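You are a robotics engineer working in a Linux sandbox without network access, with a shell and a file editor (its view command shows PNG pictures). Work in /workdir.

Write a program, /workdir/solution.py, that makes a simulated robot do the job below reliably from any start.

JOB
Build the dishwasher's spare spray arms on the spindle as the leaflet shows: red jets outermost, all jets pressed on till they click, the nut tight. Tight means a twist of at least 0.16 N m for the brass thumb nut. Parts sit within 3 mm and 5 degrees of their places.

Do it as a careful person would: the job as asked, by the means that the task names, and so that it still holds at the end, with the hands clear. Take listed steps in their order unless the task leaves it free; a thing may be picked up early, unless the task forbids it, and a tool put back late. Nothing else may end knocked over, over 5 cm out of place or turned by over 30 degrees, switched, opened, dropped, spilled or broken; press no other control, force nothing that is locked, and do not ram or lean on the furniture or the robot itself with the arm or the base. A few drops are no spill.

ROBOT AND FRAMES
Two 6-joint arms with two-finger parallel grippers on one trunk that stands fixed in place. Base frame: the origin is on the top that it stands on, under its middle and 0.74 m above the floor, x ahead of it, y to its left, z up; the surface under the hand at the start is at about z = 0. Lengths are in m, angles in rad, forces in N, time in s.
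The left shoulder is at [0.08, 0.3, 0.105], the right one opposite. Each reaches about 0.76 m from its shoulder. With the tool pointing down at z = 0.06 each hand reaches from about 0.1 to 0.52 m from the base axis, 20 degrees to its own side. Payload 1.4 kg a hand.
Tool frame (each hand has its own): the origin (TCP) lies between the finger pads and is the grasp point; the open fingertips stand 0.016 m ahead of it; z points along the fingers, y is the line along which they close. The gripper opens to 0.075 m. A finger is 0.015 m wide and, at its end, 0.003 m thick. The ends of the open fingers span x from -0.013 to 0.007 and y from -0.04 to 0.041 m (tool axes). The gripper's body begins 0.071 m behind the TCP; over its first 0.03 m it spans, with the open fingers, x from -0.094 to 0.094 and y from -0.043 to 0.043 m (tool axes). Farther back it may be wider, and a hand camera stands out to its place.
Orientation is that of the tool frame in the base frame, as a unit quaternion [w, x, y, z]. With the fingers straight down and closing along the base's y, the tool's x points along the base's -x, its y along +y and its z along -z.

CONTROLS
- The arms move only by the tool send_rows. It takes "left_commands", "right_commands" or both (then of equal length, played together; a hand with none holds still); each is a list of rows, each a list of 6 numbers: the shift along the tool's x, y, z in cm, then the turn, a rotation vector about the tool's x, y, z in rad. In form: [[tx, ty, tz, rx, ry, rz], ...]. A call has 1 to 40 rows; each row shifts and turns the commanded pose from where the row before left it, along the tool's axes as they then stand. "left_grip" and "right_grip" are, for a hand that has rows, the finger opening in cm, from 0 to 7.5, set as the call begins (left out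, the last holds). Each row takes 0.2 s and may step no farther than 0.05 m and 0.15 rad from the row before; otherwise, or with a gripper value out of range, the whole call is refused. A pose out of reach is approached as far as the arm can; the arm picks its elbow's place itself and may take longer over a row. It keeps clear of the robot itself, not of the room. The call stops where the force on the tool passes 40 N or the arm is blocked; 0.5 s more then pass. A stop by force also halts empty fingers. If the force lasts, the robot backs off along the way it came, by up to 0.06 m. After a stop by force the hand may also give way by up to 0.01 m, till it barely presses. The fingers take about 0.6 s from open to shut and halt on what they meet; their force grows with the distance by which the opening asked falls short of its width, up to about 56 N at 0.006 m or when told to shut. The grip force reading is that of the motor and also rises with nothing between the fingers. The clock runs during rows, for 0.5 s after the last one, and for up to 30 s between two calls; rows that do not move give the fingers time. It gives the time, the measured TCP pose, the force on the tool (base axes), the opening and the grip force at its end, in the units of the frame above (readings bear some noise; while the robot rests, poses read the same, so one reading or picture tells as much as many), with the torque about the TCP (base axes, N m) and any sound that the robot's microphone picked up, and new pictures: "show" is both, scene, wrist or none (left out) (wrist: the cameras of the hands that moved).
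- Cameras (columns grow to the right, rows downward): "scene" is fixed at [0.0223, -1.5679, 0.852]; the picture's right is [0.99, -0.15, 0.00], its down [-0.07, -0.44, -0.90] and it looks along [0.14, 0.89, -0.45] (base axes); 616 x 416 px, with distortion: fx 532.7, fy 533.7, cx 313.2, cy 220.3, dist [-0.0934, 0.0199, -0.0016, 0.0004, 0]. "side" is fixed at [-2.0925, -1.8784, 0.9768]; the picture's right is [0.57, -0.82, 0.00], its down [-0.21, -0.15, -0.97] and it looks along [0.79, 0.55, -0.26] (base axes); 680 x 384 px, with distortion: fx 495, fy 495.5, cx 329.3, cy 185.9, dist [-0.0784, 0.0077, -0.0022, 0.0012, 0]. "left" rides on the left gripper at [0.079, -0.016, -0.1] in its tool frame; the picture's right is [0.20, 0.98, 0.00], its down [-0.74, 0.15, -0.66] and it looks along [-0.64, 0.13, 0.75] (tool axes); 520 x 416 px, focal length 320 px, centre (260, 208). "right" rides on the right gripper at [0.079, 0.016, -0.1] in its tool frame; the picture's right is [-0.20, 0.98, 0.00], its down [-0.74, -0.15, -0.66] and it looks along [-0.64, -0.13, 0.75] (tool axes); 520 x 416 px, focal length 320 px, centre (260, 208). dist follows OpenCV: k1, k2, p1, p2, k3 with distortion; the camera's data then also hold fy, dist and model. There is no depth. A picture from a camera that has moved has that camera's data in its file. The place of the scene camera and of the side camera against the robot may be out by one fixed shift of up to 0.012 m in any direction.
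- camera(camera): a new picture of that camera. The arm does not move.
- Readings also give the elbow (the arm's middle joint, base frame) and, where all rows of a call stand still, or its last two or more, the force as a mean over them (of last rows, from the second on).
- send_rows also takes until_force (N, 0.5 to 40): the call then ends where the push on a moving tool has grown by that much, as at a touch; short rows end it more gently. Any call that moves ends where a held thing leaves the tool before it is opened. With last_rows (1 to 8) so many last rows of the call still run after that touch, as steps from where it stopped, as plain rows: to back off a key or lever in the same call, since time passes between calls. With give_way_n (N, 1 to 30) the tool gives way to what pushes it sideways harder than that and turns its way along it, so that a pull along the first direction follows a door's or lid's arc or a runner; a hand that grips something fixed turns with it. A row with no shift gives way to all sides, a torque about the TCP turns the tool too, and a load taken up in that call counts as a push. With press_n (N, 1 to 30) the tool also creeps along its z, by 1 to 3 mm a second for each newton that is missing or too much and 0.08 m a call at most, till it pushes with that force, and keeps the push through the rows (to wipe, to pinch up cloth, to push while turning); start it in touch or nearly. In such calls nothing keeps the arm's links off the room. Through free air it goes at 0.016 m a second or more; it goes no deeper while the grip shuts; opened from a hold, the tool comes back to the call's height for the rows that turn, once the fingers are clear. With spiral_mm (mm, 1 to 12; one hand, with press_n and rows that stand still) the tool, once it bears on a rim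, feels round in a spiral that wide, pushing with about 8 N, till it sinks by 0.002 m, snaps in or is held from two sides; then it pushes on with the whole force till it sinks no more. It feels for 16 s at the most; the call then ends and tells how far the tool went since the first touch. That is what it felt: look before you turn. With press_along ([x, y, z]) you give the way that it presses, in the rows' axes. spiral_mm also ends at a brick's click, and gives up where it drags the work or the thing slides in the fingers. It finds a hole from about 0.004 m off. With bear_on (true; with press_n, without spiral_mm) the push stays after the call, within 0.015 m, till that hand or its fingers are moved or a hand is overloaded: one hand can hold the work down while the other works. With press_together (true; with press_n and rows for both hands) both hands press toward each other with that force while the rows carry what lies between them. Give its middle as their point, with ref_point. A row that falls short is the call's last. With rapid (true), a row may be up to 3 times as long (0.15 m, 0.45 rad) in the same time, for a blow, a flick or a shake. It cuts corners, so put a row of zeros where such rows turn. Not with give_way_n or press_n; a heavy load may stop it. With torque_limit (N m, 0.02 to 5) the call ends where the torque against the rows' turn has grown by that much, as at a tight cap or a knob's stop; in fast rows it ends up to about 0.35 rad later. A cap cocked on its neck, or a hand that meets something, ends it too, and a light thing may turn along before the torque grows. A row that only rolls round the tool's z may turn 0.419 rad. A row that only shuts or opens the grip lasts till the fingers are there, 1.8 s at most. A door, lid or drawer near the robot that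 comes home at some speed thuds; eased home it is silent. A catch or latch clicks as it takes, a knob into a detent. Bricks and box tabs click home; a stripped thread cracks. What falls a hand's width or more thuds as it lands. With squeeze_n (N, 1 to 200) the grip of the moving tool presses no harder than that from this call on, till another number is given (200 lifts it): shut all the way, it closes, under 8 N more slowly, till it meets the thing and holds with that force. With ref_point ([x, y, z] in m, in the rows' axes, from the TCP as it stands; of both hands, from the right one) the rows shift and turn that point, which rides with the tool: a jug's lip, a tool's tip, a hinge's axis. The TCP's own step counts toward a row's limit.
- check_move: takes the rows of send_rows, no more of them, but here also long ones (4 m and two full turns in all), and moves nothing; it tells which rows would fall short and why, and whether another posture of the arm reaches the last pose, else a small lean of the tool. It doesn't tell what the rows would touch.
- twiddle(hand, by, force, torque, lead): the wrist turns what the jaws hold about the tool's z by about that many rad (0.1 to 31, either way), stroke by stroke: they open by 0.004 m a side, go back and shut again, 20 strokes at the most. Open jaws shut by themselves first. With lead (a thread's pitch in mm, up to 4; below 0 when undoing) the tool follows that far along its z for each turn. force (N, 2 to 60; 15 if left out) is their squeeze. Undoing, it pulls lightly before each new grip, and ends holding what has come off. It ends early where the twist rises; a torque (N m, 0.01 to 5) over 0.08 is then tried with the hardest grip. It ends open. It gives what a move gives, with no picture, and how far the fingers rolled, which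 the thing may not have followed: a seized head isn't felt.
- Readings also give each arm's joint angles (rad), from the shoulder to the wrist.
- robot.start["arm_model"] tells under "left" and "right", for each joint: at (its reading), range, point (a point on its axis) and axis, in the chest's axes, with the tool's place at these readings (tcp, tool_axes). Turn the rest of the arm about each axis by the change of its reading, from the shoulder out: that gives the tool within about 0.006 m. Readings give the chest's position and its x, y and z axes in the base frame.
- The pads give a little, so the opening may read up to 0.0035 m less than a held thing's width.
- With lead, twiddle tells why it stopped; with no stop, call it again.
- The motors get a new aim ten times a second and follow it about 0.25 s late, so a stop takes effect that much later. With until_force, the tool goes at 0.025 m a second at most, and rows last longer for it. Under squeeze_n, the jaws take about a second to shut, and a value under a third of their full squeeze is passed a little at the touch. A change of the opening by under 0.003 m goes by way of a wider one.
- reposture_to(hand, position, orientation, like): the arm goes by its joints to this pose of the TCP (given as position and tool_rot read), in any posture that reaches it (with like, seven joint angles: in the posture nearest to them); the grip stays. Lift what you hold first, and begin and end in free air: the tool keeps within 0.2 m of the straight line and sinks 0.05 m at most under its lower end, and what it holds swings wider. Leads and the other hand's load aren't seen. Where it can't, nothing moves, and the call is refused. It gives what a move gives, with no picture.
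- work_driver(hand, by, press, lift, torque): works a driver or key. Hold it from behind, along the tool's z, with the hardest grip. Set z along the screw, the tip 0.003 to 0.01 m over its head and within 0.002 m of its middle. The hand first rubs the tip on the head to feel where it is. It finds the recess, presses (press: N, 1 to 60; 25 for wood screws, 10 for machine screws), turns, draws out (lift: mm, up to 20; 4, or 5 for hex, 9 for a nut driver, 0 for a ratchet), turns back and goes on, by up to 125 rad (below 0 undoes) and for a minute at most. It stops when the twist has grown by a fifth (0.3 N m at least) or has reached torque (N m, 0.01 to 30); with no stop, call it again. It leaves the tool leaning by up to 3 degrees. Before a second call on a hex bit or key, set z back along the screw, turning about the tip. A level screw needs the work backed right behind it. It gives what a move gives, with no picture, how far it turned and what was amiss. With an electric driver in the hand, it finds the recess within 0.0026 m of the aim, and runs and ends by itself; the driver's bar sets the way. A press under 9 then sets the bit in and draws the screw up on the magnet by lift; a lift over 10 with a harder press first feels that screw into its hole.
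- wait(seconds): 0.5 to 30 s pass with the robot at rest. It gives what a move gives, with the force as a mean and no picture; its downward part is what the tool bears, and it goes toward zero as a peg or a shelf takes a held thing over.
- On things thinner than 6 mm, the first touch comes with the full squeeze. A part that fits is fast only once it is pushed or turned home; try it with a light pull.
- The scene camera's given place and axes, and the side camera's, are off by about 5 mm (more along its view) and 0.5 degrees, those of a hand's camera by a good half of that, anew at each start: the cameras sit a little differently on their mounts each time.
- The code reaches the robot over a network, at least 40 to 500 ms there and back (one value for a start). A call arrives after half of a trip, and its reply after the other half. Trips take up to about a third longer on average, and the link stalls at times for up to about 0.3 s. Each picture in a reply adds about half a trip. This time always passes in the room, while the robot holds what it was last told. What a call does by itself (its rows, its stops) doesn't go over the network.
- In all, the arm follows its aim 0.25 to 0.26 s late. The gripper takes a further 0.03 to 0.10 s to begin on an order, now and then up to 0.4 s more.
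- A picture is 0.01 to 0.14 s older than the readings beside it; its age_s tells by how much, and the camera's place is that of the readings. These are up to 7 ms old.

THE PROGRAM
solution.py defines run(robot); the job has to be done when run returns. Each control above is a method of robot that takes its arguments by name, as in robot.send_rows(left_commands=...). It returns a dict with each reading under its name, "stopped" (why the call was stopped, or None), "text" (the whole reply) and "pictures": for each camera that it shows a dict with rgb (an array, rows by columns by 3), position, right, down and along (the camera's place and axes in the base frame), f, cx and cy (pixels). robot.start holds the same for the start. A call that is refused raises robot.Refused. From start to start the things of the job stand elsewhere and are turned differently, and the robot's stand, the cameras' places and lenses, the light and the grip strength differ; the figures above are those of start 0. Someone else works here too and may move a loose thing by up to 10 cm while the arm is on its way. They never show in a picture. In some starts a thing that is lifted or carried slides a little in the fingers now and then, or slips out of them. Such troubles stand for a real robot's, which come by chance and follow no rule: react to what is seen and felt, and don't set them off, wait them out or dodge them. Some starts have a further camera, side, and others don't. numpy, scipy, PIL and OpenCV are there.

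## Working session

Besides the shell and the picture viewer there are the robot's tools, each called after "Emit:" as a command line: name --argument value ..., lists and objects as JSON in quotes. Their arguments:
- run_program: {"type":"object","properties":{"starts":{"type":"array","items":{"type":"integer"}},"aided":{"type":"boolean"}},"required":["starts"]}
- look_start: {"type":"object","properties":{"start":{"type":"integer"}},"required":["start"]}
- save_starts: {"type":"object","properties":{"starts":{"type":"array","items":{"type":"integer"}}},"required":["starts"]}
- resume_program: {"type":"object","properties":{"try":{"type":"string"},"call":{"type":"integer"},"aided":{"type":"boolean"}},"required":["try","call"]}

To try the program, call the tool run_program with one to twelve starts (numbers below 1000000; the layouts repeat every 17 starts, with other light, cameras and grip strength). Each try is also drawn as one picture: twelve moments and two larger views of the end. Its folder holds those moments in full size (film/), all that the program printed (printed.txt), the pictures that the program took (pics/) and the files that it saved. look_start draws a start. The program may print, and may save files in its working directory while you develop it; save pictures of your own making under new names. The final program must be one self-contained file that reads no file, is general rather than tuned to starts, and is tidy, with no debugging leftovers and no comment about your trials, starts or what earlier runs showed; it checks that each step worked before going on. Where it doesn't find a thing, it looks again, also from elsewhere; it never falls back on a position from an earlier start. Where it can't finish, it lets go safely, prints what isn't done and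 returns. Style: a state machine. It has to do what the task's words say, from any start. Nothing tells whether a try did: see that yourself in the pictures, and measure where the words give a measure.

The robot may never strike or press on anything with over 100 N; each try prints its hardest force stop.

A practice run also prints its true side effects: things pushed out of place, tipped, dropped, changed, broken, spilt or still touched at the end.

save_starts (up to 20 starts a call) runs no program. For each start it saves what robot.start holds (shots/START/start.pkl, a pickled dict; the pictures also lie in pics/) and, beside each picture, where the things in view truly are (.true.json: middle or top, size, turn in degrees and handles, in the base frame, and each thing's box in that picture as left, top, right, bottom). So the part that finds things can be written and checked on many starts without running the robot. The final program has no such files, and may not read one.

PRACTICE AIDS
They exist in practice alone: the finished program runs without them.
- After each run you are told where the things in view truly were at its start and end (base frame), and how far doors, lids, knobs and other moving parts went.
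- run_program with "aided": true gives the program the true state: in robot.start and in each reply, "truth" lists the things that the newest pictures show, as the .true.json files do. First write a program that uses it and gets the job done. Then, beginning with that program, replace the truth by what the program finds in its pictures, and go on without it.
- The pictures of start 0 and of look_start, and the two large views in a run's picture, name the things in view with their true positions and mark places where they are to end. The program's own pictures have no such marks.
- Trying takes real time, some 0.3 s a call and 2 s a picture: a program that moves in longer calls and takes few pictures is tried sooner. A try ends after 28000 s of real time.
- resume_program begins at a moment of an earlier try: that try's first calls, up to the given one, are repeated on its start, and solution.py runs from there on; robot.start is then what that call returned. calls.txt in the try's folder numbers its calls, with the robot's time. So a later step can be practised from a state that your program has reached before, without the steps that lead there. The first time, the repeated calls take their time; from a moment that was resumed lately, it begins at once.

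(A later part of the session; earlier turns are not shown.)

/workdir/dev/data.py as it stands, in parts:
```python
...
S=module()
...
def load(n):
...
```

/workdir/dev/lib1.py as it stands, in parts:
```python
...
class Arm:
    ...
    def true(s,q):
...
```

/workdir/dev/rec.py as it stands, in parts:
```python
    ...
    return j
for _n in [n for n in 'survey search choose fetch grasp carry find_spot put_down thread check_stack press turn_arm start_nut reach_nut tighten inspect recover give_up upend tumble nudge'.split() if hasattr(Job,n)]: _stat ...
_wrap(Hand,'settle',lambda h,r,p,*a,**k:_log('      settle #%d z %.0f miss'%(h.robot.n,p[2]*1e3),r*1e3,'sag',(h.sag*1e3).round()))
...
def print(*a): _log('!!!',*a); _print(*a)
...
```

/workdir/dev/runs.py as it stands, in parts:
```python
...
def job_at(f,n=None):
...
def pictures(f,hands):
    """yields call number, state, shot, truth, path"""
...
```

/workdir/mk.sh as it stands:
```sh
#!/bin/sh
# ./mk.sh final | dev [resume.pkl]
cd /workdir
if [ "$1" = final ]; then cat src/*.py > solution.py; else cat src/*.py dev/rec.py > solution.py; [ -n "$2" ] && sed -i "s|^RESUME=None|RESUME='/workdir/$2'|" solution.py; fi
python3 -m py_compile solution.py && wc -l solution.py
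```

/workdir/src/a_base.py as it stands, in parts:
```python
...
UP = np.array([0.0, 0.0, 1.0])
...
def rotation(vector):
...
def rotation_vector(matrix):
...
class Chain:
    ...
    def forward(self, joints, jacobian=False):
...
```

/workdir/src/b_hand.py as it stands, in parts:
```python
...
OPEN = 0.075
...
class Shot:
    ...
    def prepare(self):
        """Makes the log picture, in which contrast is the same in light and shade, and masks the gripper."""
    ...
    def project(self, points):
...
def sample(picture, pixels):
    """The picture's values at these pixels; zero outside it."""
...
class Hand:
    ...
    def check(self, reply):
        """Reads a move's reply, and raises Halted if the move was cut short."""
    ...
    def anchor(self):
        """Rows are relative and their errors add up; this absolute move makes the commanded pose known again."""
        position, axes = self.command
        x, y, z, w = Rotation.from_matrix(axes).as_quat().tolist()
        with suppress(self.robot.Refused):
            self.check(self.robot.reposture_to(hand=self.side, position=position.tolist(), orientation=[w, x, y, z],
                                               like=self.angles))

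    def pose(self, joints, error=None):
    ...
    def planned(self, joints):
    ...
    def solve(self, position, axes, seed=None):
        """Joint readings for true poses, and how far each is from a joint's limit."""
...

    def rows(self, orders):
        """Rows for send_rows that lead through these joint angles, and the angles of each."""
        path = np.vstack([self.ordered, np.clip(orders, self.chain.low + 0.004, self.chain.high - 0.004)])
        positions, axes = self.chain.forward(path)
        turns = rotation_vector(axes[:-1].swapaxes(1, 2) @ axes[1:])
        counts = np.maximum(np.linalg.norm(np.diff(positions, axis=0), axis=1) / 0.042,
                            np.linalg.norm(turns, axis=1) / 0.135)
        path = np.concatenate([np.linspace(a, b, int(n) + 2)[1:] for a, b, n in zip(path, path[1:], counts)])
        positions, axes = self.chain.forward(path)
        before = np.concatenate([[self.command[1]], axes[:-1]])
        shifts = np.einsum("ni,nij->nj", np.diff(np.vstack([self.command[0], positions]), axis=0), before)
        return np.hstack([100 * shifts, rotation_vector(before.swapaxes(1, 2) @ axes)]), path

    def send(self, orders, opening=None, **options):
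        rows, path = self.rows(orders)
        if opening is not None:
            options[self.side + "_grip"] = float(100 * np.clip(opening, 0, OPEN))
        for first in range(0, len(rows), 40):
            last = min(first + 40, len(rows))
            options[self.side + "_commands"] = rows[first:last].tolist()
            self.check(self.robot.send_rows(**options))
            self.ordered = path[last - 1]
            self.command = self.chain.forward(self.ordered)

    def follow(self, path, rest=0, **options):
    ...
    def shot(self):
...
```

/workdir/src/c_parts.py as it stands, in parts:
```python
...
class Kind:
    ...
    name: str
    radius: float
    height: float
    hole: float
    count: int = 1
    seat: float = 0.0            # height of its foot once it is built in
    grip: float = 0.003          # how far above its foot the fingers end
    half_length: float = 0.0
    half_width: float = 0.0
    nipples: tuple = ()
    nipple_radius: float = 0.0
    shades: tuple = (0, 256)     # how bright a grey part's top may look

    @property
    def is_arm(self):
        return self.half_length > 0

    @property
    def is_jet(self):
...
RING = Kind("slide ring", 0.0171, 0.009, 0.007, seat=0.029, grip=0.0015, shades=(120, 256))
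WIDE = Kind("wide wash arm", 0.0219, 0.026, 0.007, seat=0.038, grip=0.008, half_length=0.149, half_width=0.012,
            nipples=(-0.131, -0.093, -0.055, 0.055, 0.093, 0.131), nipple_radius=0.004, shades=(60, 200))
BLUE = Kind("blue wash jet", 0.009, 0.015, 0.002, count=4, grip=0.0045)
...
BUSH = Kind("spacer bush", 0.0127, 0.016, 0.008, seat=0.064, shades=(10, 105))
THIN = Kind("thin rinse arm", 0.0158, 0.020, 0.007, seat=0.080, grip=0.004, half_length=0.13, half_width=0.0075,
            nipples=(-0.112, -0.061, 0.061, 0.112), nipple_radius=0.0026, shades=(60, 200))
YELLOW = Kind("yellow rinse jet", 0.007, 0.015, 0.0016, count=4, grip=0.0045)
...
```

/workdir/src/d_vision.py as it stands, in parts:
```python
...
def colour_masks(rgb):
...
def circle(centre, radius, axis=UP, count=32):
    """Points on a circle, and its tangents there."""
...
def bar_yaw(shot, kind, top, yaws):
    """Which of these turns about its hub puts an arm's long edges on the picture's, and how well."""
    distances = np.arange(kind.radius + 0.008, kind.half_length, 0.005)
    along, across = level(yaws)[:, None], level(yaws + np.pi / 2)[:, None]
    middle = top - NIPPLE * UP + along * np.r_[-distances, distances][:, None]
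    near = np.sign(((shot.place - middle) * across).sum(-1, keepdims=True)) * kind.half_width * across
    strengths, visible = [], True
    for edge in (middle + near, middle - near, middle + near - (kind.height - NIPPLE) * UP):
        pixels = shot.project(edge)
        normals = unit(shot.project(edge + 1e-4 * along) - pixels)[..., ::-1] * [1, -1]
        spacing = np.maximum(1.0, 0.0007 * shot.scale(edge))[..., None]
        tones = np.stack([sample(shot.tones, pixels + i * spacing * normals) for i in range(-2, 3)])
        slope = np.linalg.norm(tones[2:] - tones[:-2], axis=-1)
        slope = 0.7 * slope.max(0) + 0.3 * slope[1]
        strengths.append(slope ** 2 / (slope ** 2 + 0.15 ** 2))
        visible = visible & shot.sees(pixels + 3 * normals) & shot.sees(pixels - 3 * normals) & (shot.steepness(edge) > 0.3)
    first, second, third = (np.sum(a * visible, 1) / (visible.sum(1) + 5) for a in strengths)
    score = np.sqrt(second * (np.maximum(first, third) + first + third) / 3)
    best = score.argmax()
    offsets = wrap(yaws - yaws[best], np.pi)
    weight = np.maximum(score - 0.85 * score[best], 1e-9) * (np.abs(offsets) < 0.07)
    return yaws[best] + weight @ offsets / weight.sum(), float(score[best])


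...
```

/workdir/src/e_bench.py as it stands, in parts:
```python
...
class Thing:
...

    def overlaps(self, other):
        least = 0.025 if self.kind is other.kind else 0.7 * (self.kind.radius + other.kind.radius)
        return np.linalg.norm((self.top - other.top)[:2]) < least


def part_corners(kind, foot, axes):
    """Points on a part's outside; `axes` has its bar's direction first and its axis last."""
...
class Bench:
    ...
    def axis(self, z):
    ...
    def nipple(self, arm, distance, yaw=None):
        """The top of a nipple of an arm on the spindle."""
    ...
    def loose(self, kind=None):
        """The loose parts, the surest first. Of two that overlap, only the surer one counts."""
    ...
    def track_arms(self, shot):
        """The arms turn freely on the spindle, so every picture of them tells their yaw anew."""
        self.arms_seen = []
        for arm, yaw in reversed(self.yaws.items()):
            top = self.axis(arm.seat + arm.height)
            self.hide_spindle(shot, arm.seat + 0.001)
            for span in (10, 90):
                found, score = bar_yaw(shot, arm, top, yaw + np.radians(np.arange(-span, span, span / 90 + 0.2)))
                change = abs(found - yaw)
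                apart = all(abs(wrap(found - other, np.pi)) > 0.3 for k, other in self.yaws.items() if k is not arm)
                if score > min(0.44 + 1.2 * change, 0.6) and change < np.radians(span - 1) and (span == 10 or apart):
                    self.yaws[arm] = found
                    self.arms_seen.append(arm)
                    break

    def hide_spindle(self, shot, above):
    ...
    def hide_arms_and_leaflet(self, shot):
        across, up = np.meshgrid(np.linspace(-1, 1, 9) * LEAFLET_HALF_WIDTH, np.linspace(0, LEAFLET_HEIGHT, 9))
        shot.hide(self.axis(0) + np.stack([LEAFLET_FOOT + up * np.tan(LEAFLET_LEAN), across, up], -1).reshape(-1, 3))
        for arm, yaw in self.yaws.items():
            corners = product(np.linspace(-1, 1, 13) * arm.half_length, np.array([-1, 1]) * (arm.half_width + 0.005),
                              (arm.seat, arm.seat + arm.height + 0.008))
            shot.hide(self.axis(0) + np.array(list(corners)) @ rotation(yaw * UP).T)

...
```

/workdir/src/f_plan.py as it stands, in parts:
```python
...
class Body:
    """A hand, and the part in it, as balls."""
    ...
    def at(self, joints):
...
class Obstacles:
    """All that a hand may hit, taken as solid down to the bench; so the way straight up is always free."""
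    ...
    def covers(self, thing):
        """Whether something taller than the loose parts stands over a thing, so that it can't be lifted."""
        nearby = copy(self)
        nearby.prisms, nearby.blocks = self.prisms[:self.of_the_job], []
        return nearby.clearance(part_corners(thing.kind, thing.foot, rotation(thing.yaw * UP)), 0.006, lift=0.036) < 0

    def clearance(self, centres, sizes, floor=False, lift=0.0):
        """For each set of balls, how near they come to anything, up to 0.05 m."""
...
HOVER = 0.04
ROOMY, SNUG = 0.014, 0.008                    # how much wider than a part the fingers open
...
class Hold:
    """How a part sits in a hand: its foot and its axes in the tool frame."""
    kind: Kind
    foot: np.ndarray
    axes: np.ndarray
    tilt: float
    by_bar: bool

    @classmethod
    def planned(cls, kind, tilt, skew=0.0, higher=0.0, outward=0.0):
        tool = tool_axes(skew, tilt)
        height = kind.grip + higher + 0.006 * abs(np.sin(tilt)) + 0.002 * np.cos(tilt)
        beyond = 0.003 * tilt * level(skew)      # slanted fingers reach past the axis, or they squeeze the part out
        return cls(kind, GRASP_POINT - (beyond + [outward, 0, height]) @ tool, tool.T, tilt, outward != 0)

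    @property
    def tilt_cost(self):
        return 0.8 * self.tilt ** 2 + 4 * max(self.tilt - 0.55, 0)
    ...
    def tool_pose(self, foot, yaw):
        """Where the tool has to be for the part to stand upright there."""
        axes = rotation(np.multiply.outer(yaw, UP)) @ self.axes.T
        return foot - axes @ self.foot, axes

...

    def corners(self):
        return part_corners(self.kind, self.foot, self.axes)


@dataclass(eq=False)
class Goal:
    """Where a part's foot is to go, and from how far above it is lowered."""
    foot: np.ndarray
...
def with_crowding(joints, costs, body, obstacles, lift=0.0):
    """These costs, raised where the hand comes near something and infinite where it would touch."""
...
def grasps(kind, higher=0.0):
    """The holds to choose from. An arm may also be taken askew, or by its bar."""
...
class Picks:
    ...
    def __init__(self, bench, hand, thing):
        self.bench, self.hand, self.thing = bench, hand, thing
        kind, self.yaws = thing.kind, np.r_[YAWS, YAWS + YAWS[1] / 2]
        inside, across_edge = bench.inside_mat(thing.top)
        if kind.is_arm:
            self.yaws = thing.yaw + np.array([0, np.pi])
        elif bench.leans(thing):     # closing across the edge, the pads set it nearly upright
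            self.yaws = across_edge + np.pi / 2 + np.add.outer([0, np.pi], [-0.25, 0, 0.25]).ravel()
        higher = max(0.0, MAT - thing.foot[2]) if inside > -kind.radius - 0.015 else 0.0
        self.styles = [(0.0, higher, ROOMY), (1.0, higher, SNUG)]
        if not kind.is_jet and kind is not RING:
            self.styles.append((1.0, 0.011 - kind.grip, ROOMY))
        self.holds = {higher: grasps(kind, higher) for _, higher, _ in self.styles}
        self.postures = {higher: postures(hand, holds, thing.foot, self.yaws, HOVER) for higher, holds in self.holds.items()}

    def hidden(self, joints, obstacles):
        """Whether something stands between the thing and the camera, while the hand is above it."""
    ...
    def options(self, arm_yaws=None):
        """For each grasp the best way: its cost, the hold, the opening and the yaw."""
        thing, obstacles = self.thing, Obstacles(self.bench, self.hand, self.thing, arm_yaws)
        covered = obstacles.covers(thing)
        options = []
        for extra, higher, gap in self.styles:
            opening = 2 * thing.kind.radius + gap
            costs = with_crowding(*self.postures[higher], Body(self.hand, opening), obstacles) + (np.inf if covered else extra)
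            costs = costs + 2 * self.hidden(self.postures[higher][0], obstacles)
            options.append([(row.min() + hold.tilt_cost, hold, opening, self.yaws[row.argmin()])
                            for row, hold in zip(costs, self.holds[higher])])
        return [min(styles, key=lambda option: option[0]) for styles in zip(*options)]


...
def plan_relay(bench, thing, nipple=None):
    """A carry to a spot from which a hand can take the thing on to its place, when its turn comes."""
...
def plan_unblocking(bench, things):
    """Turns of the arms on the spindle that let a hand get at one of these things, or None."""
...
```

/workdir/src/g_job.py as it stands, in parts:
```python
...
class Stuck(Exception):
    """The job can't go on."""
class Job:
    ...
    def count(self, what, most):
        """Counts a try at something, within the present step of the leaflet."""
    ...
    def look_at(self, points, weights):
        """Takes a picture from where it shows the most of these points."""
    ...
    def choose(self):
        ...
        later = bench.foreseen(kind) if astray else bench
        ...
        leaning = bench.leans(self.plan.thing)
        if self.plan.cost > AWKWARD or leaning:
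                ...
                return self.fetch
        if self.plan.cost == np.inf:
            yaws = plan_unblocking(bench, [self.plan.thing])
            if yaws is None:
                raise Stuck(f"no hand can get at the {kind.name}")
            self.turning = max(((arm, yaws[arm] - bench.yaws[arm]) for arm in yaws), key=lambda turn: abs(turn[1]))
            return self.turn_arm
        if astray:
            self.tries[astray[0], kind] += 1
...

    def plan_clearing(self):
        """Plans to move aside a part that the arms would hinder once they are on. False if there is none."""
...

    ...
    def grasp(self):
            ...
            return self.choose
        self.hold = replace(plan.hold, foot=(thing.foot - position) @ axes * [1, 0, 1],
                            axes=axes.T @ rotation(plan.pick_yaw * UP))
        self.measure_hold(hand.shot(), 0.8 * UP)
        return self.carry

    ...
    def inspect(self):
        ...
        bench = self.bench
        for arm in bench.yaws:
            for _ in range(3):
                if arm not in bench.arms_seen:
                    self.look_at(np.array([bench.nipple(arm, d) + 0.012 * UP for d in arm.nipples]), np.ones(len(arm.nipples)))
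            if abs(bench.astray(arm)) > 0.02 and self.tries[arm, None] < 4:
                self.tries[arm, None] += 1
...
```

```bash
cd /workdir && grep "plan\|!!!\|turn" runs/029_start32/log.txt | cut -c1-150; echo; grep "plan" runs/029_start49/log.txt | head -4| cut -c1-150; grep -B22 -A12 "held thing left" runs/029_start33/log.txt | head -60 | cut -c1-180
```

```text
   plan slide ring left cost 0.9 tilt 0.15 open 48 at [378.8 195.3  12. ] yaw 300 -> [339.6  89.9  29. ] 
   plan yellow rinse jet right cost 0.8 tilt 0.15 open 28 at [370.3 -53.1  17.9] yaw 37 -> [189.7 -79.8   3. ] aside
   plan wide wash arm left cost 0.9 tilt 0.30 open 58 at [177.7 202.4  28.9] yaw 283 -> [339.4  90.3  38. ] 
   plan blue wash jet left cost 0.7 tilt 0.15 open 32 at [373.9 386.7  18. ] yaw 315 -> [339.8  35.4  56. ] 
   plan blue wash jet left cost 0.7 tilt 0.15 open 32 at [416.4  63.3  18. ] yaw 0 -> [338.2 145.5  56. ] 
   plan blue wash jet left cost 0.8 tilt 0.00 open 32 at [489.  338.5  15. ] yaw 90 -> [339.3 183.6  56. ] 
   plan blue wash jet left cost 0.8 tilt 0.45 open 32 at [300.9 264.8  18. ] yaw 322 -> [338.9  -2.4  56. ] 
   plan red drive jet left cost 0.7 tilt 0.00 open 32 at [377.7 250.1  18. ] yaw 22 -> [338.1 221.6  56. ] 
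!!! the red drive jet isn't where it was
   plan red drive jet left cost 0.7 tilt 0.00 open 32 at [356.4 432.5  17.6] yaw 292 -> [340.6 221.7  56. ] 
   plan red drive jet left cost 1.4 tilt 0.00 open 32 at [377.6 251.2  18. ] yaw 45 -> [335.7 -40.3  56. ] 
   plan spacer bush left cost 0.7 tilt 0.30 open 39 at [209.8  10.3  19. ] yaw 292 -> [339.4  90.6  64. ] 
   plan thin rinse arm right cost 0.7 tilt 0.45 open 46 at [ 128.3 -133.8   20.9] yaw 339 -> [339.4  90.8  80. ] 
   plan yellow rinse jet left cost 0.7 tilt 0.15 open 28 at [188.9 -80.   18.1] yaw 285 -> [227.4  89.6  92. ] 
   plan yellow rinse jet left cost 0.7 tilt 0.15 open 28 at [117.7  13.2  15.2] yaw 270 -> [278.3  91.1  92. ] 
   plan yellow rinse jet left cost 2.5 tilt 0.80 open 28 at [409.3 121.7  18. ] yaw 270 -> [451.3  89.2  92. ] 
!!! can't go on: no hand can get at the yellow rinse jet
!!! not done: yellow rinse jet, brass thumb nut, tightening the nut

   plan slide ring left cost 0.9 tilt 0.15 open 48 at [378.7 195.8  12. ] yaw 300 -> [339.5  90.6  29. ] 
   plan yellow rinse jet right cost 0.9 tilt 0.15 open 28 at [370.7 -51.8  18. ] yaw 37 -> [189.5 -79.1   3. ] aside
   plan yellow rinse jet right cost 7.0 tilt 0.80 open 28 at [ 628.5 -164.2   15. ] yaw 68 -> [264.5 -79.1   3. ] aside
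   plan wide wash arm left cost 0.9 tilt 0.30 open 58 at [178.7 202.2  29. ] yaw 283 -> [340.3  91.   38. ] 
      regrip #977 z 101.8 [0.4 0.5 2.2] twist before [-0.1, 0.17, 0.11] w 0.0304
      settle #982 z 124 miss [ 0.6  1.3 -0.2] sag [  4.  15. -22.  16.   5.  13.]
      regrip #982 z 101.5 [0.2 0.8 3. ] twist before [-0.07, -0.07, 0.0] w 0.0454
      regrip #984 z 101.2 [ 0.5 -0.4  2.9] twist before [-0.03, 0.23, 0.1] w 0.0305
      settle #989 z 123 miss [ 0.6  1.6 -0.5] sag [  4.  18. -25.  19.   6.  13.]
      regrip #989 z 100.9 [ 0.9 -0.4  3.7] twist before [-0.05, -0.02, -0.01] w 0.0452
      settle #994 z 123 miss [0.9 1.2 1.9] sag [  9.  19. -21.  14.   9.  18.]
      regrip #994 z 100.6 [-0.3  0.1  3.3] twist before [-0.08, -0.04, -0.01] w 0.0455
      settle #999 z 122 miss [1.6 1.4 0.4] sag [  7.  18. -21.  14.   7.  16.]
      regrip #999 z 100.3 [0.1 1.1 3.5] twist before [-0.04, -0.04, 0.01] w 0.0454
      settle #1004 z 122 miss [0.9 1.5 1.5] sag [  8.  23. -25.  16.  11.  18.]
      regrip #1004 z 99.9 [-1.   0.7  4.1] twist before [-0.05, -0.04, -0.01] w 0.0454
      settle #1009 z 122 miss [0.7 1.7 1.2] sag [ 13.  24. -25.  14.  10.  23.]
      regrip #1009 z 99.6 [-0.   1.1  4.4] twist before [0.01, -0.03, 0.05] w 0.0454
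      settle #1014 z 121 miss [0.7 1.5 2. ] sag [ 13.  25. -25.  16.  14.  22.]
      regrip #1014 z 99.4 [0.  1.4 4. ] twist before [-0.04, -0.03, -0.01] w 0.0456
      settle #1019 z 121 miss [-1.5  1.5 -1. ] sag [ 13.  25. -25.  22.  12.  25.]
      regrip #1019 z 99.4 [0.2 1.  4.3] twist before [-0.03, -0.05, 0.0] w 0.0452
      settle #1024 z 121 miss [-1.5  3.3 -0.8] sag [ 15.  25. -25.  23.  14.  25.]
      regrip #1024 z 99.4 [0.4 0.9 4.8] twist before [-0.06, -0.05, 0.0] w 0.0452
      settle #1029 z 121 miss [-1.3  1.6  0.2] sag [ 16.  25. -25.  24.  16.  25.]
      regrip #1029 z 99.4 [-0.1  2.6  3.7] twist before [0.04, 0.04, -0.01] w 0.0454
      #1030 HEARD None STOP stopped in row 20 (left hand): the held thing left the tool; the commanded pose is now the measured one
!!! stopped: stopped in row 20 (left hand): the held thing left the tool; the commanded pose is now the measured one
#1030 t=3192 cpu=210 RECOVER
#1032 t=3197 cpu=210 CHECK_STACK
      look #1033 spindle [(array([0.2, 1.4]), 0.65)] arms [('thin', 0.5, [(0.0, 0)]), ('wide', 91.5, [(-90.0, 0)])] new []
#1033 t=3197 cpu=210 CHOOSE
#1033 t=3197 cpu=210 REACH_NUT
      settle #1037 z 141 miss [ 0.9  0.4 -1.5] sag [  5. -13.  -4.  -1.   5.   4.]
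      settle #1040 z 121 miss [-1.  -0.4  0.6] sag [-0. -5. -8.  2.  5.  5.]
      settle #1043 z 121 miss [-0.3  0.6  1.1] sag [-2.  3. -9.  4.  5. -2.]
      regrip #1043 z 99.4 [-3.8 -4.1 -2.6] twist before [0.02, -0.02, 0.01] w 0.0451
#1044 t=3237 cpu=210 TIGHTEN
      regrip #1045 z 99.4 [-0.9 -1.5 -0.1] twist before [-0.05, -0.05, 0.59] w 0.0305
#1049 t=3250 cpu=210 CHECK_STACK
```

```bash
cd /workdir && cat > /tmp/e2.py <<'EOF'
import sys; sys.path.insert(0,'dev'); from ed import sub
sub('b_hand.py','''    def rows(self, orders):
        """Rows for send_rows that lead through these joint angles, and the angles of each."""
        path''','''    def steps(self, orders):
        """Joint angles that lead through these, each no more than a row from the one before."""
        path''')
sub('b_hand.py','''        path = np.concatenate([np.linspace(a, b, int(n) + 2)[1:] for a, b, n in zip(path, path[1:], counts)])
        positions, axes = self.chain.forward(path)
        before = np.concatenate([[self.command[1]], axes[:-1]])
        shifts = np.einsum("ni,nij->nj", np.diff(np.vstack([self.command[0], positions]), axis=0), before)
        return np.hstack([100 * shifts, rotation_vector(before.swapaxes(1, 2) @ axes)]), path

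    def send(self, orders, opening=None, **options):
        rows, path = self.rows(orders)
        if opening is not None:
            options[self.side + "_grip"] = float(100 * np.clip(opening, 0, OPEN))
        for first in range(0, len(rows), 40):
            last = min(first + 40, len(rows))
            options[self.side + "_commands"] = rows[first:last].tolist()
            self.check(self.robot.send_rows(**options))
            self.ordered = path[last - 1]
            self.command = self.chain.forward(self.ordered)
''','''        return np.concatenate([np.linspace(a, b, int(n) + 2)[1:] for a, b, n in zip(path, path[1:], counts)])

    def rows(self, steps):
        """Rows for these steps, and the pose they end at. The robot rounds rows, so each makes up for the last."""
        (position, axes), rows = self.command, []
        for next_position, next_axes in zip(*self.chain.forward(steps)):
            shift, turn = (100 * (next_position - position) @ axes).round(2), rotation_vector(axes.T @ next_axes).round(3)
            position, axes = position + axes @ shift / 100, axes @ rotation(turn)
            rows.append([*shift.tolist(), *turn.tolist()])
        return rows, (position, axes)

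    def send(self, orders, opening=None, **options):
        steps = self.steps(orders)
        if opening is not None:
            options[self.side + "_grip"] = float(100 * np.clip(opening, 0, OPEN))
        for batch in np.split(steps, range(40, len(steps), 40)):
            options[self.side + "_commands"], end = self.rows(batch)
            self.check(self.robot.send_rows(**options))
            self.ordered, self.command = batch[-1], end
''')
sub('b_hand.py','''        """Rows are relative and their errors add up; this absolute move makes the commanded pose known again."""''',
'''        """Rows are relative; this absolute move makes sure of the commanded pose."""''')
sub('c_parts.py','''    half_width: float = 0.0
''','''    half_width: float = 0.0
    half_top: float = 0.0        # the bar's sides are rounded; its flat top is this wide
''')
sub('c_parts.py','''half_length=0.149, half_width=0.012,
            nipples=(-0.131''','''half_length=0.149, half_width=0.014,
            half_top=0.012, nipples=(-0.131''')
sub('c_parts.py','''half_length=0.13, half_width=0.0075,
            nipples=(-0.112''','''half_length=0.13, half_width=0.008,
            half_top=0.0075, nipples=(-0.112''')
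sub('d_vision.py','''* kind.half_width * across''','''* kind.half_top * across''')
sub('e_bench.py','''(arm.half_width + 0.005)''','''(arm.half_top + 0.005)''')
EOF
python3 /tmp/e2.py && ./mk.sh dev && cat > /tmp/a.py <<'EOF'
import sys; sys.path.insert(0,'dev')
from runs import *
np.set_printoptions(precision=2,suppress=True,linewidth=200)
for f in ('runs/029_start32','runs/029_start49','runs/028_start32'):
    j=job_at(f,140); B=j.bench; h=B.hands[0]; t=max(B.loose(S.YELLOW),key=lambda t:t.top[0]); print(f,t.top,'base',h.error[12:18],np.degrees(h.error[:6]),h.chain.shoulder)
    O=S.Obstacles(B,h,t)
    for tilt in (0.72,0.8,0.88):
      hold=S.Hold.planned(S.YELLOW,tilt)
      for yaw in np.radians([0,7.5,15,22.5,30,45,60]):
        p,R=hold.tool_pose(t.foot,yaw); out=[]
        for hv in (0,.02,.04):
            q,r=h.solve(p+hv*S.UP,R); out.append((r,q[2],q[3]))
        q=h.solve(p,R)[0]; c=O.clearance(*S.Body(h,0.028).at(q)); fl=(S.Body(h,0.028).at(q)[0][:,2]-S.Body(h,0.028).sizes)[-15:].min()
        if f.endswith('029_start32'): print(tilt,round(np.degrees(yaw)),np.array(out).ravel(),'clear %.3f floor %.3f'%(c,fl))
EOF
python3 /tmp/a.py
```

```text
2177 solution.py
runs/029_start32 [ 0.63 -0.16  0.02] base [ 0.01 -0.   -0.   -0.   -0.01 -0.  ] [-0.15 -0.17  0.5   0.74 -1.02  2.64] [ 0.06 -0.3   0.06]
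0.72 0 [0.71 1.21 0.4  0.66 1.16 0.46 0.6  1.1  0.53] clear -0.014 floor 0.024
0.72 7 [0.73 1.23 0.37 0.68 1.18 0.43 0.62 1.12 0.5 ] clear -0.006 floor 0.024
0.72 15 [0.74 1.24 0.36 0.69 1.19 0.43 0.63 1.13 0.5 ] clear -0.006 floor 0.024
0.72 22 [0.73 1.23 0.37 0.68 1.18 0.44 0.62 1.12 0.51] clear -0.009 floor 0.024
0.72 30 [0.7  1.2  0.41 0.64 1.14 0.47 0.58 1.08 0.55] clear -0.011 floor 0.024
0.72 45 [0.56 1.06 0.55 0.51 1.01 0.62 0.43 0.93 0.69] clear -0.012 floor 0.024
0.72 60 [0.3  0.8  0.81 0.21 0.71 0.9  0.08 0.58 1.  ] clear -0.011 floor 0.024
0.8 0 [0.85 1.35 0.23 0.81 1.31 0.29 0.76 1.26 0.36] clear -0.008 floor 0.012
0.8 7 [0.88 1.38 0.2  0.84 1.34 0.26 0.79 1.29 0.33] clear -0.004 floor 0.012
0.8 15 [0.89 1.39 0.19 0.84 1.34 0.25 0.79 1.29 0.32] clear -0.004 floor 0.012
0.8 22 [0.87 1.37 0.2  0.83 1.33 0.27 0.78 1.28 0.34] clear -0.005 floor 0.012
0.8 30 [0.84 1.34 0.24 0.8  1.3  0.3  0.75 1.25 0.37] clear -0.006 floor 0.012
0.8 45 [0.71 1.21 0.39 0.66 1.16 0.45 0.61 1.11 0.52] clear -0.006 floor 0.012
0.8 60 [0.46 0.96 0.66 0.39 0.89 0.73 0.31 0.81 0.81] clear -0.003 floor 0.012
0.88 0 [0.98 1.48 0.06 0.94 1.44 0.13 0.9  1.4  0.2 ] clear -0.006 floor -0.000
0.88 7 [1.   1.5  0.03 0.97 1.47 0.1  0.93 1.43 0.16] clear -0.003 floor -0.000
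0.88 15 [1.01 1.51 0.02 0.98 1.48 0.09 0.93 1.43 0.16] clear -0.001 floor -0.000
0.88 22 [1.   1.5  0.04 0.96 1.46 0.1  0.92 1.42 0.17] clear -0.002 floor -0.000
0.88 30 [0.97 1.47 0.08 0.93 1.43 0.14 0.89 1.39 0.21] clear -0.002 floor -0.000
0.88 45 [0.84 1.34 0.23 0.8  1.3  0.29 0.75 1.25 0.36] clear 0.000 floor -0.000
0.88 60 [0.59 1.09 0.51 0.54 1.04 0.58 0.48 0.98 0.65] clear 0.005 floor -0.000
runs/029_start49 [ 0.63 -0.16  0.02] base [ 0.   -0.   -0.   -0.   -0.01 -0.  ] [-0.04 -0.18  0.22  0.83 -0.76  3.26] [ 0.06 -0.3   0.06]
runs/028_start32 [ 0.63 -0.15  0.02] base [ 0.01 -0.   -0.    0.   -0.01 -0.  ] [-0.11  0.06  0.37  0.83 -0.93  2.75] [ 0.06 -0.3   0.06]
```

```bash
cd /workdir && ls runs/029_start32/pics | head -5; ls runs/029_start49/pics | head -5; python3 - <<'EOF'
import cv2,glob,numpy as np
ims=[]
for f in ['start0/pics/000_scene.png']+glob.glob('runs/029_start3[2689]/pics/000_scene.png')+glob.glob('runs/029_start4[09]/pics/000_scene.png'):
    im=cv2.imread(f); ims.append(cv2.resize(im,(616,416)))
ims=ims[:6]
cv2.imwrite('/tmp/m.png',np.vstack([np.hstack(ims[i:i+3]) for i in (0,3)]))
EOF
```

```text
000_left.json
000_left.png
000_right.json
000_right.png
000_scene.json
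000_left.json
000_left.png
000_right.json
000_right.png
000_scene.json
```

View /tmp/m.png

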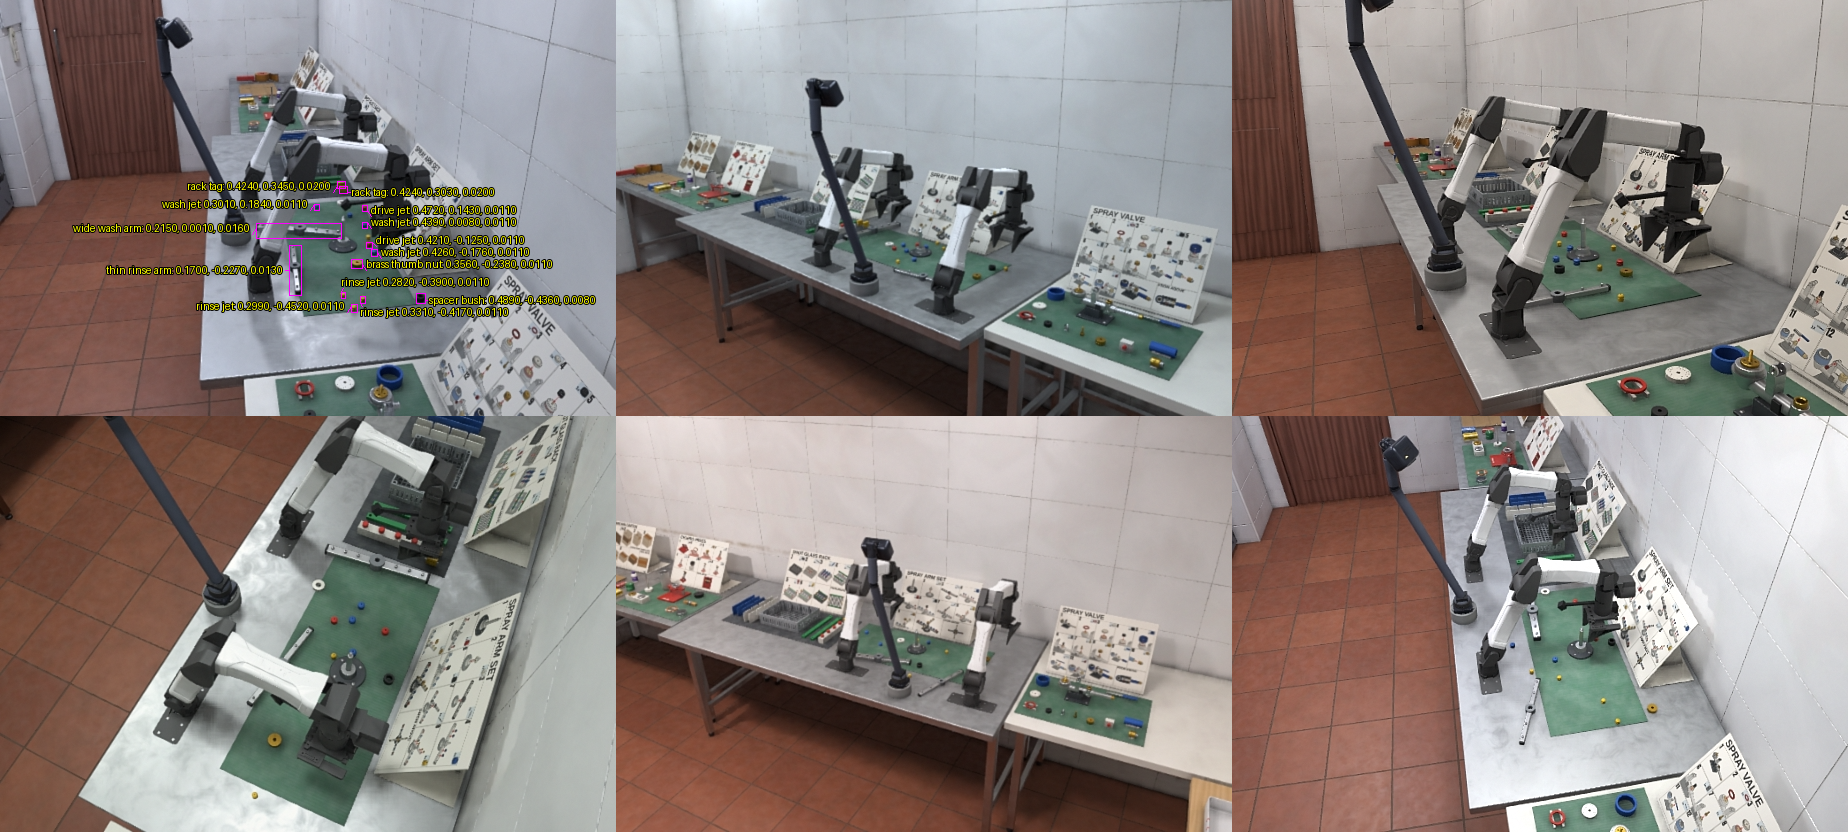

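```bash
cd /workdir && python3 - <<'EOF'
import json,glob
for f in glob.glob('runs/029_start49/pics/000_*.true.json')+glob.glob('shots/*/pics/*.true.json')[:40]:
    for t in json.load(open(f)) if isinstance(json.load(open(f)),list) else json.load(open(f)).get('things',[]):
        if 'spray arm set' in t['name']: print(f,t); raise SystemExit
EOF
cat > /tmp/a.py <<'EOF'
import sys; sys.path.insert(0,'dev')
from runs import *
np.set_printoptions(precision=3,suppress=True,linewidth=200)
f='runs/029_start32'
j=job_at(f,140); B=j.bench; h=B.hands[0]; t=max(B.loose(S.YELLOW),key=lambda t:t.top[0]); print(t.top,B.axis(0))
O=S.Obstacles(B,h,t); body=S.Body(h,0.028)
for tilt in (0.6,0.72,0.8):
  hold=S.Hold.planned(S.YELLOW,tilt)
  for yaw in np.radians([-15,0,7.5,15,30,45,52,60,67,75]):
    p,R=hold.tool_pose(t.foot,yaw); q,r=h.solve(p,R); q2,r2=h.solve(p+.04*S.UP,R); C,s=body.at(q)
    c=np.array([O.clearance(C[i:i+1],s[i:i+1]) for i in range(len(s))]); i=c.argmin()
    print(tilt,round(np.degrees(yaw)),'room %.2f %.2f'%(r,r2),'clear %.4f'%c[i],'ball',np.vstack([body.centres,body.WRIST])[i],s[i],C[i])
EOF
python3 /tmp/a.py
```

```text
[ 0.635 -0.161  0.015] [0.339 0.09  0.   ]
0.6 -15 room 0.30 0.08 clear -0.0345 ball [-0.105  0.    -0.165] 0.043 [ 0.625 -0.131  0.213]
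0.6 0 room 0.43 0.26 clear -0.0162 ball [-0.105  0.    -0.165] 0.043 [ 0.621 -0.149  0.216]
0.6 7 room 0.46 0.30 clear -0.0077 ball [-0.082  0.03  -0.084] 0.014 [ 0.645 -0.129  0.137]
0.6 15 room 0.47 0.31 clear -0.0096 ball [-0.1    0.038 -0.062] -0.0 [ 0.665 -0.113  0.129]
0.6 30 room 0.42 0.25 clear -0.0174 ball [-0.1    0.036 -0.05 ] -0.0 [ 0.658 -0.105  0.119]
0.6 45 room 0.27 0.03 clear -0.0217 ball [-0.1    0.036 -0.05 ] -0.0 [ 0.643 -0.101  0.119]
0.6 52 room 0.14 -1.00 clear -0.0223 ball [-0.1    0.036 -0.05 ] -0.0 [ 0.636 -0.1    0.119]
0.6 60 room -1.00 -1.00 clear -0.0218 ball [-0.1    0.036 -0.05 ] -0.0 [ 0.627 -0.101  0.118]
0.6 67 room -1.00 -1.00 clear -0.0031 ball [-0.1    0.036 -0.05 ] -0.0 [ 0.507 -0.12  -0.074]
0.6 75 room -1.00 -1.00 clear -0.0014 ball [-0.1    0.036 -0.05 ] -0.0 [ 0.499 -0.121 -0.07 ]
0.72 -15 room 0.59 0.46 clear -0.0385 ball [-0.105  0.    -0.165] 0.043 [ 0.602 -0.126  0.21 ]
0.72 0 room 0.71 0.60 clear -0.0143 ball [-0.105  0.    -0.165] 0.043 [ 0.597 -0.15   0.213]
0.72 7 room 0.73 0.62 clear -0.0058 ball [-0.082  0.03  -0.084] 0.014 [ 0.63  -0.131  0.138]
0.72 15 room 0.74 0.63 clear -0.0060 ball [-0.1    0.036 -0.05 ] -0.0 [ 0.659 -0.117  0.124]
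0.72 30 room 0.70 0.58 clear -0.0109 ball [-0.1    0.036 -0.05 ] -0.0 [ 0.647 -0.112  0.124]
0.72 45 room 0.56 0.43 clear -0.0125 ball [-0.1    0.036 -0.05 ] -0.0 [ 0.634 -0.11   0.124]
0.72 52 room 0.46 0.31 clear -0.0120 ball [-0.1    0.036 -0.05 ] -0.0 [ 0.628 -0.111  0.124]
0.72 60 room 0.30 0.08 clear -0.0106 ball [-0.1    0.036 -0.05 ] -0.0 [ 0.621 -0.112  0.124]
0.72 67 room 0.05 -1.00 clear -0.0086 ball [-0.1    0.036 -0.05 ] -0.0 [ 0.615 -0.114  0.124]
0.72 75 room -1.00 -1.00 clear 0.0048 ball [-0.1    0.036 -0.05 ] -0.0 [ 0.517 -0.128 -0.04 ]
0.8 -15 room 0.73 0.63 clear -0.0286 ball [-0.105  0.    -0.165] 0.043 [ 0.586 -0.123  0.207]
0.8 0 room 0.85 0.76 clear -0.0083 ball [-0.105  0.    -0.165] 0.043 [ 0.581 -0.151  0.21 ]
0.8 7 room 0.88 0.79 clear -0.0045 ball [-0.082  0.03  -0.084] 0.014 [ 0.62  -0.132  0.137]
0.8 15 room 0.89 0.79 clear -0.0037 ball [-0.1    0.036 -0.05 ] -0.0 [ 0.651 -0.119  0.126]
0.8 30 room 0.84 0.75 clear -0.0064 ball [-0.1    0.036 -0.05 ] -0.0 [ 0.639 -0.116  0.126]
0.8 45 room 0.71 0.61 clear -0.0061 ball [-0.1    0.036 -0.05 ] -0.0 [ 0.628 -0.117  0.127]
0.8 52 room 0.61 0.50 clear -0.0049 ball [-0.1    0.036 -0.05 ] -0.0 [ 0.622 -0.118  0.127]
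0.8 60 room 0.46 0.31 clear -0.0028 ball [-0.1    0.036 -0.05 ] -0.0 [ 0.617 -0.12   0.127]
0.8 67 room 0.26 0.04 clear -0.0013 ball [-0.105  0.    -0.165] 0.043 [ 0.653 -0.245  0.192]
0.8 75 room -1.00 -1.00 clear -0.0120 ball [-0.105  0.    -0.165] 0.043 [ 0.663 -0.25   0.186]
```

```bash
cd /workdir && cat > /tmp/e3.py <<'EOF'
import sys; sys.path.insert(0,'dev'); from ed import sub
sub('f_plan.py','''    tilt: float
    by_bar: bool

''','''    tilt: float
    by_bar: bool
    lean: float = 0.0        # of the hand to one side while it picks; the pads then tip the part likewise

''')
sub('f_plan.py','''        axes = rotation(np.multiply.outer(yaw, UP)) @ self.axes.T
''','''        axes = rotation(np.multiply.outer(yaw, UP)) @ rotation([self.lean, 0, 0]) @ self.axes.T
''')
sub('f_plan.py','''        self.styles = [(0.0, higher, ROOMY), (1.0, higher, SNUG)]
        if not kind.is_jet and kind is not RING:
            self.styles.append((1.0, 0.011 - kind.grip, ROOMY))
        self.holds = {higher: grasps(kind, higher) for _, higher, _ in self.styles}
        self.postures = {higher: postures(hand, holds, thing.foot, self.yaws, HOVER) for higher, holds in self.holds.items()}
''','''        self.styles = [(0.0, higher, 0.0, ROOMY), (1.0, higher, 0.0, SNUG)]     # cost, height, lean, opening
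        if not kind.is_jet and kind is not RING:
            self.styles.append((1.0, 0.011 - kind.grip, 0.0, ROOMY))
        if not kind.is_arm and kind is not RING:
            self.styles += [(3.0, higher + 0.001, lean, ROOMY) for lean in (-0.17, 0.17)]
        self.known = {}

    def postures(self, higher, lean):
        if (higher, lean) not in self.known:
            holds = [replace(hold, lean=lean) for hold in grasps(self.thing.kind, higher)]
            self.known[higher, lean] = holds, *postures(self.hand, holds, self.thing.foot, self.yaws, HOVER)
        return self.known[higher, lean]
''')
sub('f_plan.py','''        for extra, higher, gap in self.styles:
            opening = 2 * thing.kind.radius + gap
            costs = with_crowding(*self.postures[higher], Body(self.hand, opening), obstacles) + (np.inf if covered else extra)
            costs = costs + 2 * self.hidden(self.postures[higher][0], obstacles)
            options.append([(row.min() + hold.tilt_cost, hold, opening, self.yaws[row.argmin()])
                            for row, hold in zip(costs, self.holds[higher])])
''','''        for extra, higher, lean, gap in self.styles:
            if lean and min(option[0] for row in options for option in row) < extra:
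                break
            opening, (holds, joints, costs) = 2 * thing.kind.radius + gap, self.postures(higher, lean)
            costs = with_crowding(joints, costs, Body(self.hand, opening), obstacles) + (np.inf if covered else extra)
            costs = costs + 2 * self.hidden(joints, obstacles)
            options.append([(row.min() + hold.tilt_cost, hold, opening, self.yaws[row.argmin()])
                            for row, hold in zip(costs, holds)])
''')
sub('g_job.py','''        self.hold = replace(plan.hold, foot=(thing.foot - position) @ axes * [1, 0, 1],
                            axes=axes.T @ rotation(plan.pick_yaw * UP))
''','''        self.hold = replace(plan.hold, foot=(thing.foot - position) @ axes * [1, 0, 1], lean=0.0,
                            axes=axes.T @ rotation(plan.pick_yaw * UP) @ rotation([plan.hold.lean, 0, 0]))
        plan.hold = replace(plan.hold, lean=0.0)
''')
sub('g_job.py','''        if self.plan.cost == np.inf:
            yaws = plan_unblocking(bench, [self.plan.thing])
            if yaws is None:
                raise Stuck(f"no hand can get at the {kind.name}")
            self.turning = max(((arm, yaws[arm] - bench.yaws[arm]) for arm in yaws), key=lambda turn: abs(turn[1]))
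            return self.turn_arm
        if astray:''','''        if self.plan.cost == np.inf:
            return self.unblock
        if astray:''')
sub('g_job.py','''    def plan_clearing(self):''','''    def unblock(self):
        """No hand can get at a part: looks at it closely, then turns the arms away or moves a neighbour aside."""
        bench, thing = self.bench, self.plan.thing
        if self.count(f"getting at the {thing.kind.name}", 10) % 3 != 1:
            yaws = plan_unblocking(bench, [thing])
            if yaws is not None:
                self.turning = max(((arm, yaws[arm] - bench.yaws[arm]) for arm in yaws), key=lambda turn: abs(turn[1]))
                return self.turn_arm
            for other in sorted(bench.loose(), key=thing.gap):
                if other is not thing and thing.gap(other) < 0.06 and (relay := plan_relay(bench, other)) is not None:
                    self.plan = relay
                    return self.fetch
        self.look_at(circle(thing.top, 0.03, count=8)[0], np.ones(8))
        return self.choose

    def plan_clearing(self):''')
sub('e_bench.py','''    def overlaps(self, other):''','''    def corners(self):
        return part_corners(self.kind, self.foot, rotation(self.yaw * UP))

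    def gap(self, other):
        return np.linalg.norm(self.corners()[:, None] - other.corners(), axis=-1).min()

    def overlaps(self, other):''')
sub('f_plan.py','''nearby.clearance(part_corners(thing.kind, thing.foot, rotation(thing.yaw * UP)), 0.006, lift=0.036) < 0''','''nearby.clearance(thing.corners(), 0.006, lift=0.036) < 0''')
sub('e_bench.py','''                if score > min(0.44 + 1.2 * change, 0.6) and change < np.radians(span - 1) and (span == 10 or apart):
                    self.yaws[arm] = found
                    self.arms_seen.append(arm)
                    break
''','''                plain = score > min(0.44 + 1.2 * change, 0.6) and (span == 10 or apart)
                if change < np.radians(span - 1) and (plain or score > 0.44 and self.jets_seen(shot, arm, found) > 1):
                    self.yaws[arm] = found
                    self.arms_seen.append(arm)
                    break

    def jets_seen(self, shot, arm, yaw):
        """How many of an arm's jets show their colour where this yaw has them."""
        rings = [(kind, shot.project(circle(self.nipple(arm, distance, yaw), 0.6 * kind.radius)[0]))
                 for (owner, distance), kind in self.jets.items() if owner is arm]
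        return sum(colour_masks(sample(shot.rgb, pixels))[kind].mean() > 0.7 for kind, pixels in rings)
''')
sub('g_job.py','''        for arm in bench.yaws:
            for _ in range(3):
                if arm not in bench.arms_seen:
                    self.look_at(np.array([bench.nipple(arm, d) + 0.012 * UP for d in arm.nipples]), np.ones(len(arm.nipples)))
            if abs''','''        for arm in reversed(bench.yaws):
            while arm not in bench.arms_seen:
                swings = [0.0] if self.count(f"seeing the {arm.name}", 16) % 2 else [0.0, 0.8, 1.6, 2.4]
                points = [bench.nipple(arm, d, bench.yaws[arm] + swing) for d in arm.nipples for swing in swings]
                self.look_at(points + 0.012 * UP, np.ones(len(points)))
            if abs''')
EOF
python3 /tmp/e3.py && sed -i 's/start_nut reach_nut/start_nut unblock reach_nut/' dev/rec.py && ./mk.sh dev && cat > /tmp/a.py <<'EOF'
import sys,time; sys.path.insert(0,'dev')
from runs import *
np.set_printoptions(precision=3,suppress=True,linewidth=200)
S.Hold.lean=0.0
for f in ('runs/029_start32','runs/029_start49','runs/028_start32'):
    j=job_at(f,140); B=j.bench; t=max(B.loose(S.YELLOW),key=lambda t:t.top[0])
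    for h in B.hands: h.troublesome=[]
    t0=time.time(); p=S.plan_relay(B,t); print(t.top,len(t.sightings),None if p is None else (p.cost,p.hold.tilt,p.hold.lean,np.degrees(p.pick_yaw)),time.time()-t0)
f='runs/029_start40'; j=job_at(f,553); B=j.bench
for n,st,s,T,p in pictures(f,j.hands):
    if n>=553:
        B.yaws[S.THIN]=0.0; B.yaws[S.WIDE]=np.pi/2; B.track_arms(s.prepare()); print(n,[(a.name,round(np.degrees(B.yaws[a]),1)) for a in B.arms_seen],[(t['name'],t['yaw']) for t in T if ' arm' in t['name']])
EOF
python3 /tmp/a.py; cat dev/ev_yaw.py
```

```text
2213 solution.py
[ 0.635 -0.161  0.015] 1 (np.float64(5.158834511951426), 0.6, 0.17, np.float64(0.0)) 2.176115036010742
[ 0.629 -0.164  0.015] 1 (np.float64(4.780582497096568), 0.6, 0.17, np.float64(0.0)) 1.882115364074707
[ 0.631 -0.147  0.015] 1 (np.float64(9.066141506443067), 0.8, 0.17, np.float64(14.999999999999998)) 1.3862555027008057
553 [('thin rinse arm', np.float64(81.0))] [('wide wash arm', 85.0), ('thin rinse arm', 82.0)]
557 [('thin rinse arm', np.float64(81.2))] [('wide wash arm', 85.0), ('thin rinse arm', 82.0), ('spray arm set leaflet', -90.0)]
565 [('thin rinse arm', np.float64(-87.2)), ('wide wash arm', np.float64(92.6))] [('wide wash arm', 94.0), ('thin rinse arm', 92.0)]
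570 [('thin rinse arm', np.float64(-87.9)), ('wide wash arm', np.float64(91.0))] [('wide wash arm', 94.0), ('thin rinse arm', 92.0)]
578 [('thin rinse arm', np.float64(-88.4)), ('wide wash arm', np.float64(92.1))] [('wide wash arm', 93.0), ('thin rinse arm', 91.0)]
583 [('thin rinse arm', np.float64(-88.3)), ('wide wash arm', np.float64(89.8))] [('wide wash arm', 93.0), ('thin rinse arm', 91.0)]
591 [('thin rinse arm', np.float64(-88.8)), ('wide wash arm', np.float64(92.1))] [('wide wash arm', 92.0), ('thin rinse arm', 91.0)]
596 [('wide wash arm', np.float64(89.4))] [('wide wash arm', 92.0), ('thin rinse arm', 91.0)]
604 [('thin rinse arm', np.float64(-87.4)), ('wide wash arm', np.float64(93.3))] [('wide wash arm', 93.0), ('thin rinse arm', 92.0)]
608 [('thin rinse arm', np.float64(-87.5)), ('wide wash arm', np.float64(94.7))] [('wide wash arm', 93.0), ('thin rinse arm', 92.0)]
611 [('wide wash arm', np.float64(92.4))] [('wide wash arm', 93.0), ('thin rinse arm', 92.0)]
615 [('thin rinse arm', np.float64(-87.7)), ('wide wash arm', np.float64(95.4))] [('wide wash arm', 93.0), ('thin rinse arm', 92.0)]
import sys; sys.path.insert(0,'dev')
from runs import *
rng=np.random.default_rng(0); E=[]; miss=0
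for f in sys.argv[1:]:
    j=job_at(f); hands=j.hands; B=j.bench
    js=sorted(int(p[-7:-4]) for p in glob.glob(f+'/job_*.pkl')); cache={}
    for n,st,s,truth,p in pictures(f,hands):
        if st in('SURVEY','GRASP'): continue
        k=min([x for x in js if x>=n],default=js[-1]) if st in('CHECK_STACK','PRESS','TURN_ARM') else max([x for x in js if x<=n],default=js[0])
        if k not in cache: cache={k:job_at(f,k)}
        b=cache[k].bench
        T={KN[t['name']]:np.radians(t['yaw']) for t in truth if t['name'] in KN and KN[t['name']] in b.yaws}
        if not T: continue
        B.stack=b.stack; B.yaws={a:(T[a]+np.radians(rng.normal(0,2)) if a in T else y) for a,y in b.yaws.items()}
        s.prepare()
        if st=='CARRY':
            P,R=s.hand.pose(s.joints); s.hide(P+R@[0,0,.014]+np.vstack([S.circle(z*S.UP,s.opening/2+.002)[0] for z in(-.008,.009)]))
        B.track_arms(s)
        for a in T:
            if a in B.arms_seen:
                e=np.degrees(S.wrap(B.yaws[a]-T[a],np.pi)); E.append(e)
                if abs(e)>2.2: print(f,n,st,a.name,'%.1f'%e)
            else: miss+=1
E=np.abs(E); print(len(E),'unseen',miss,np.percentile(E,[50,90,99,100]))
```

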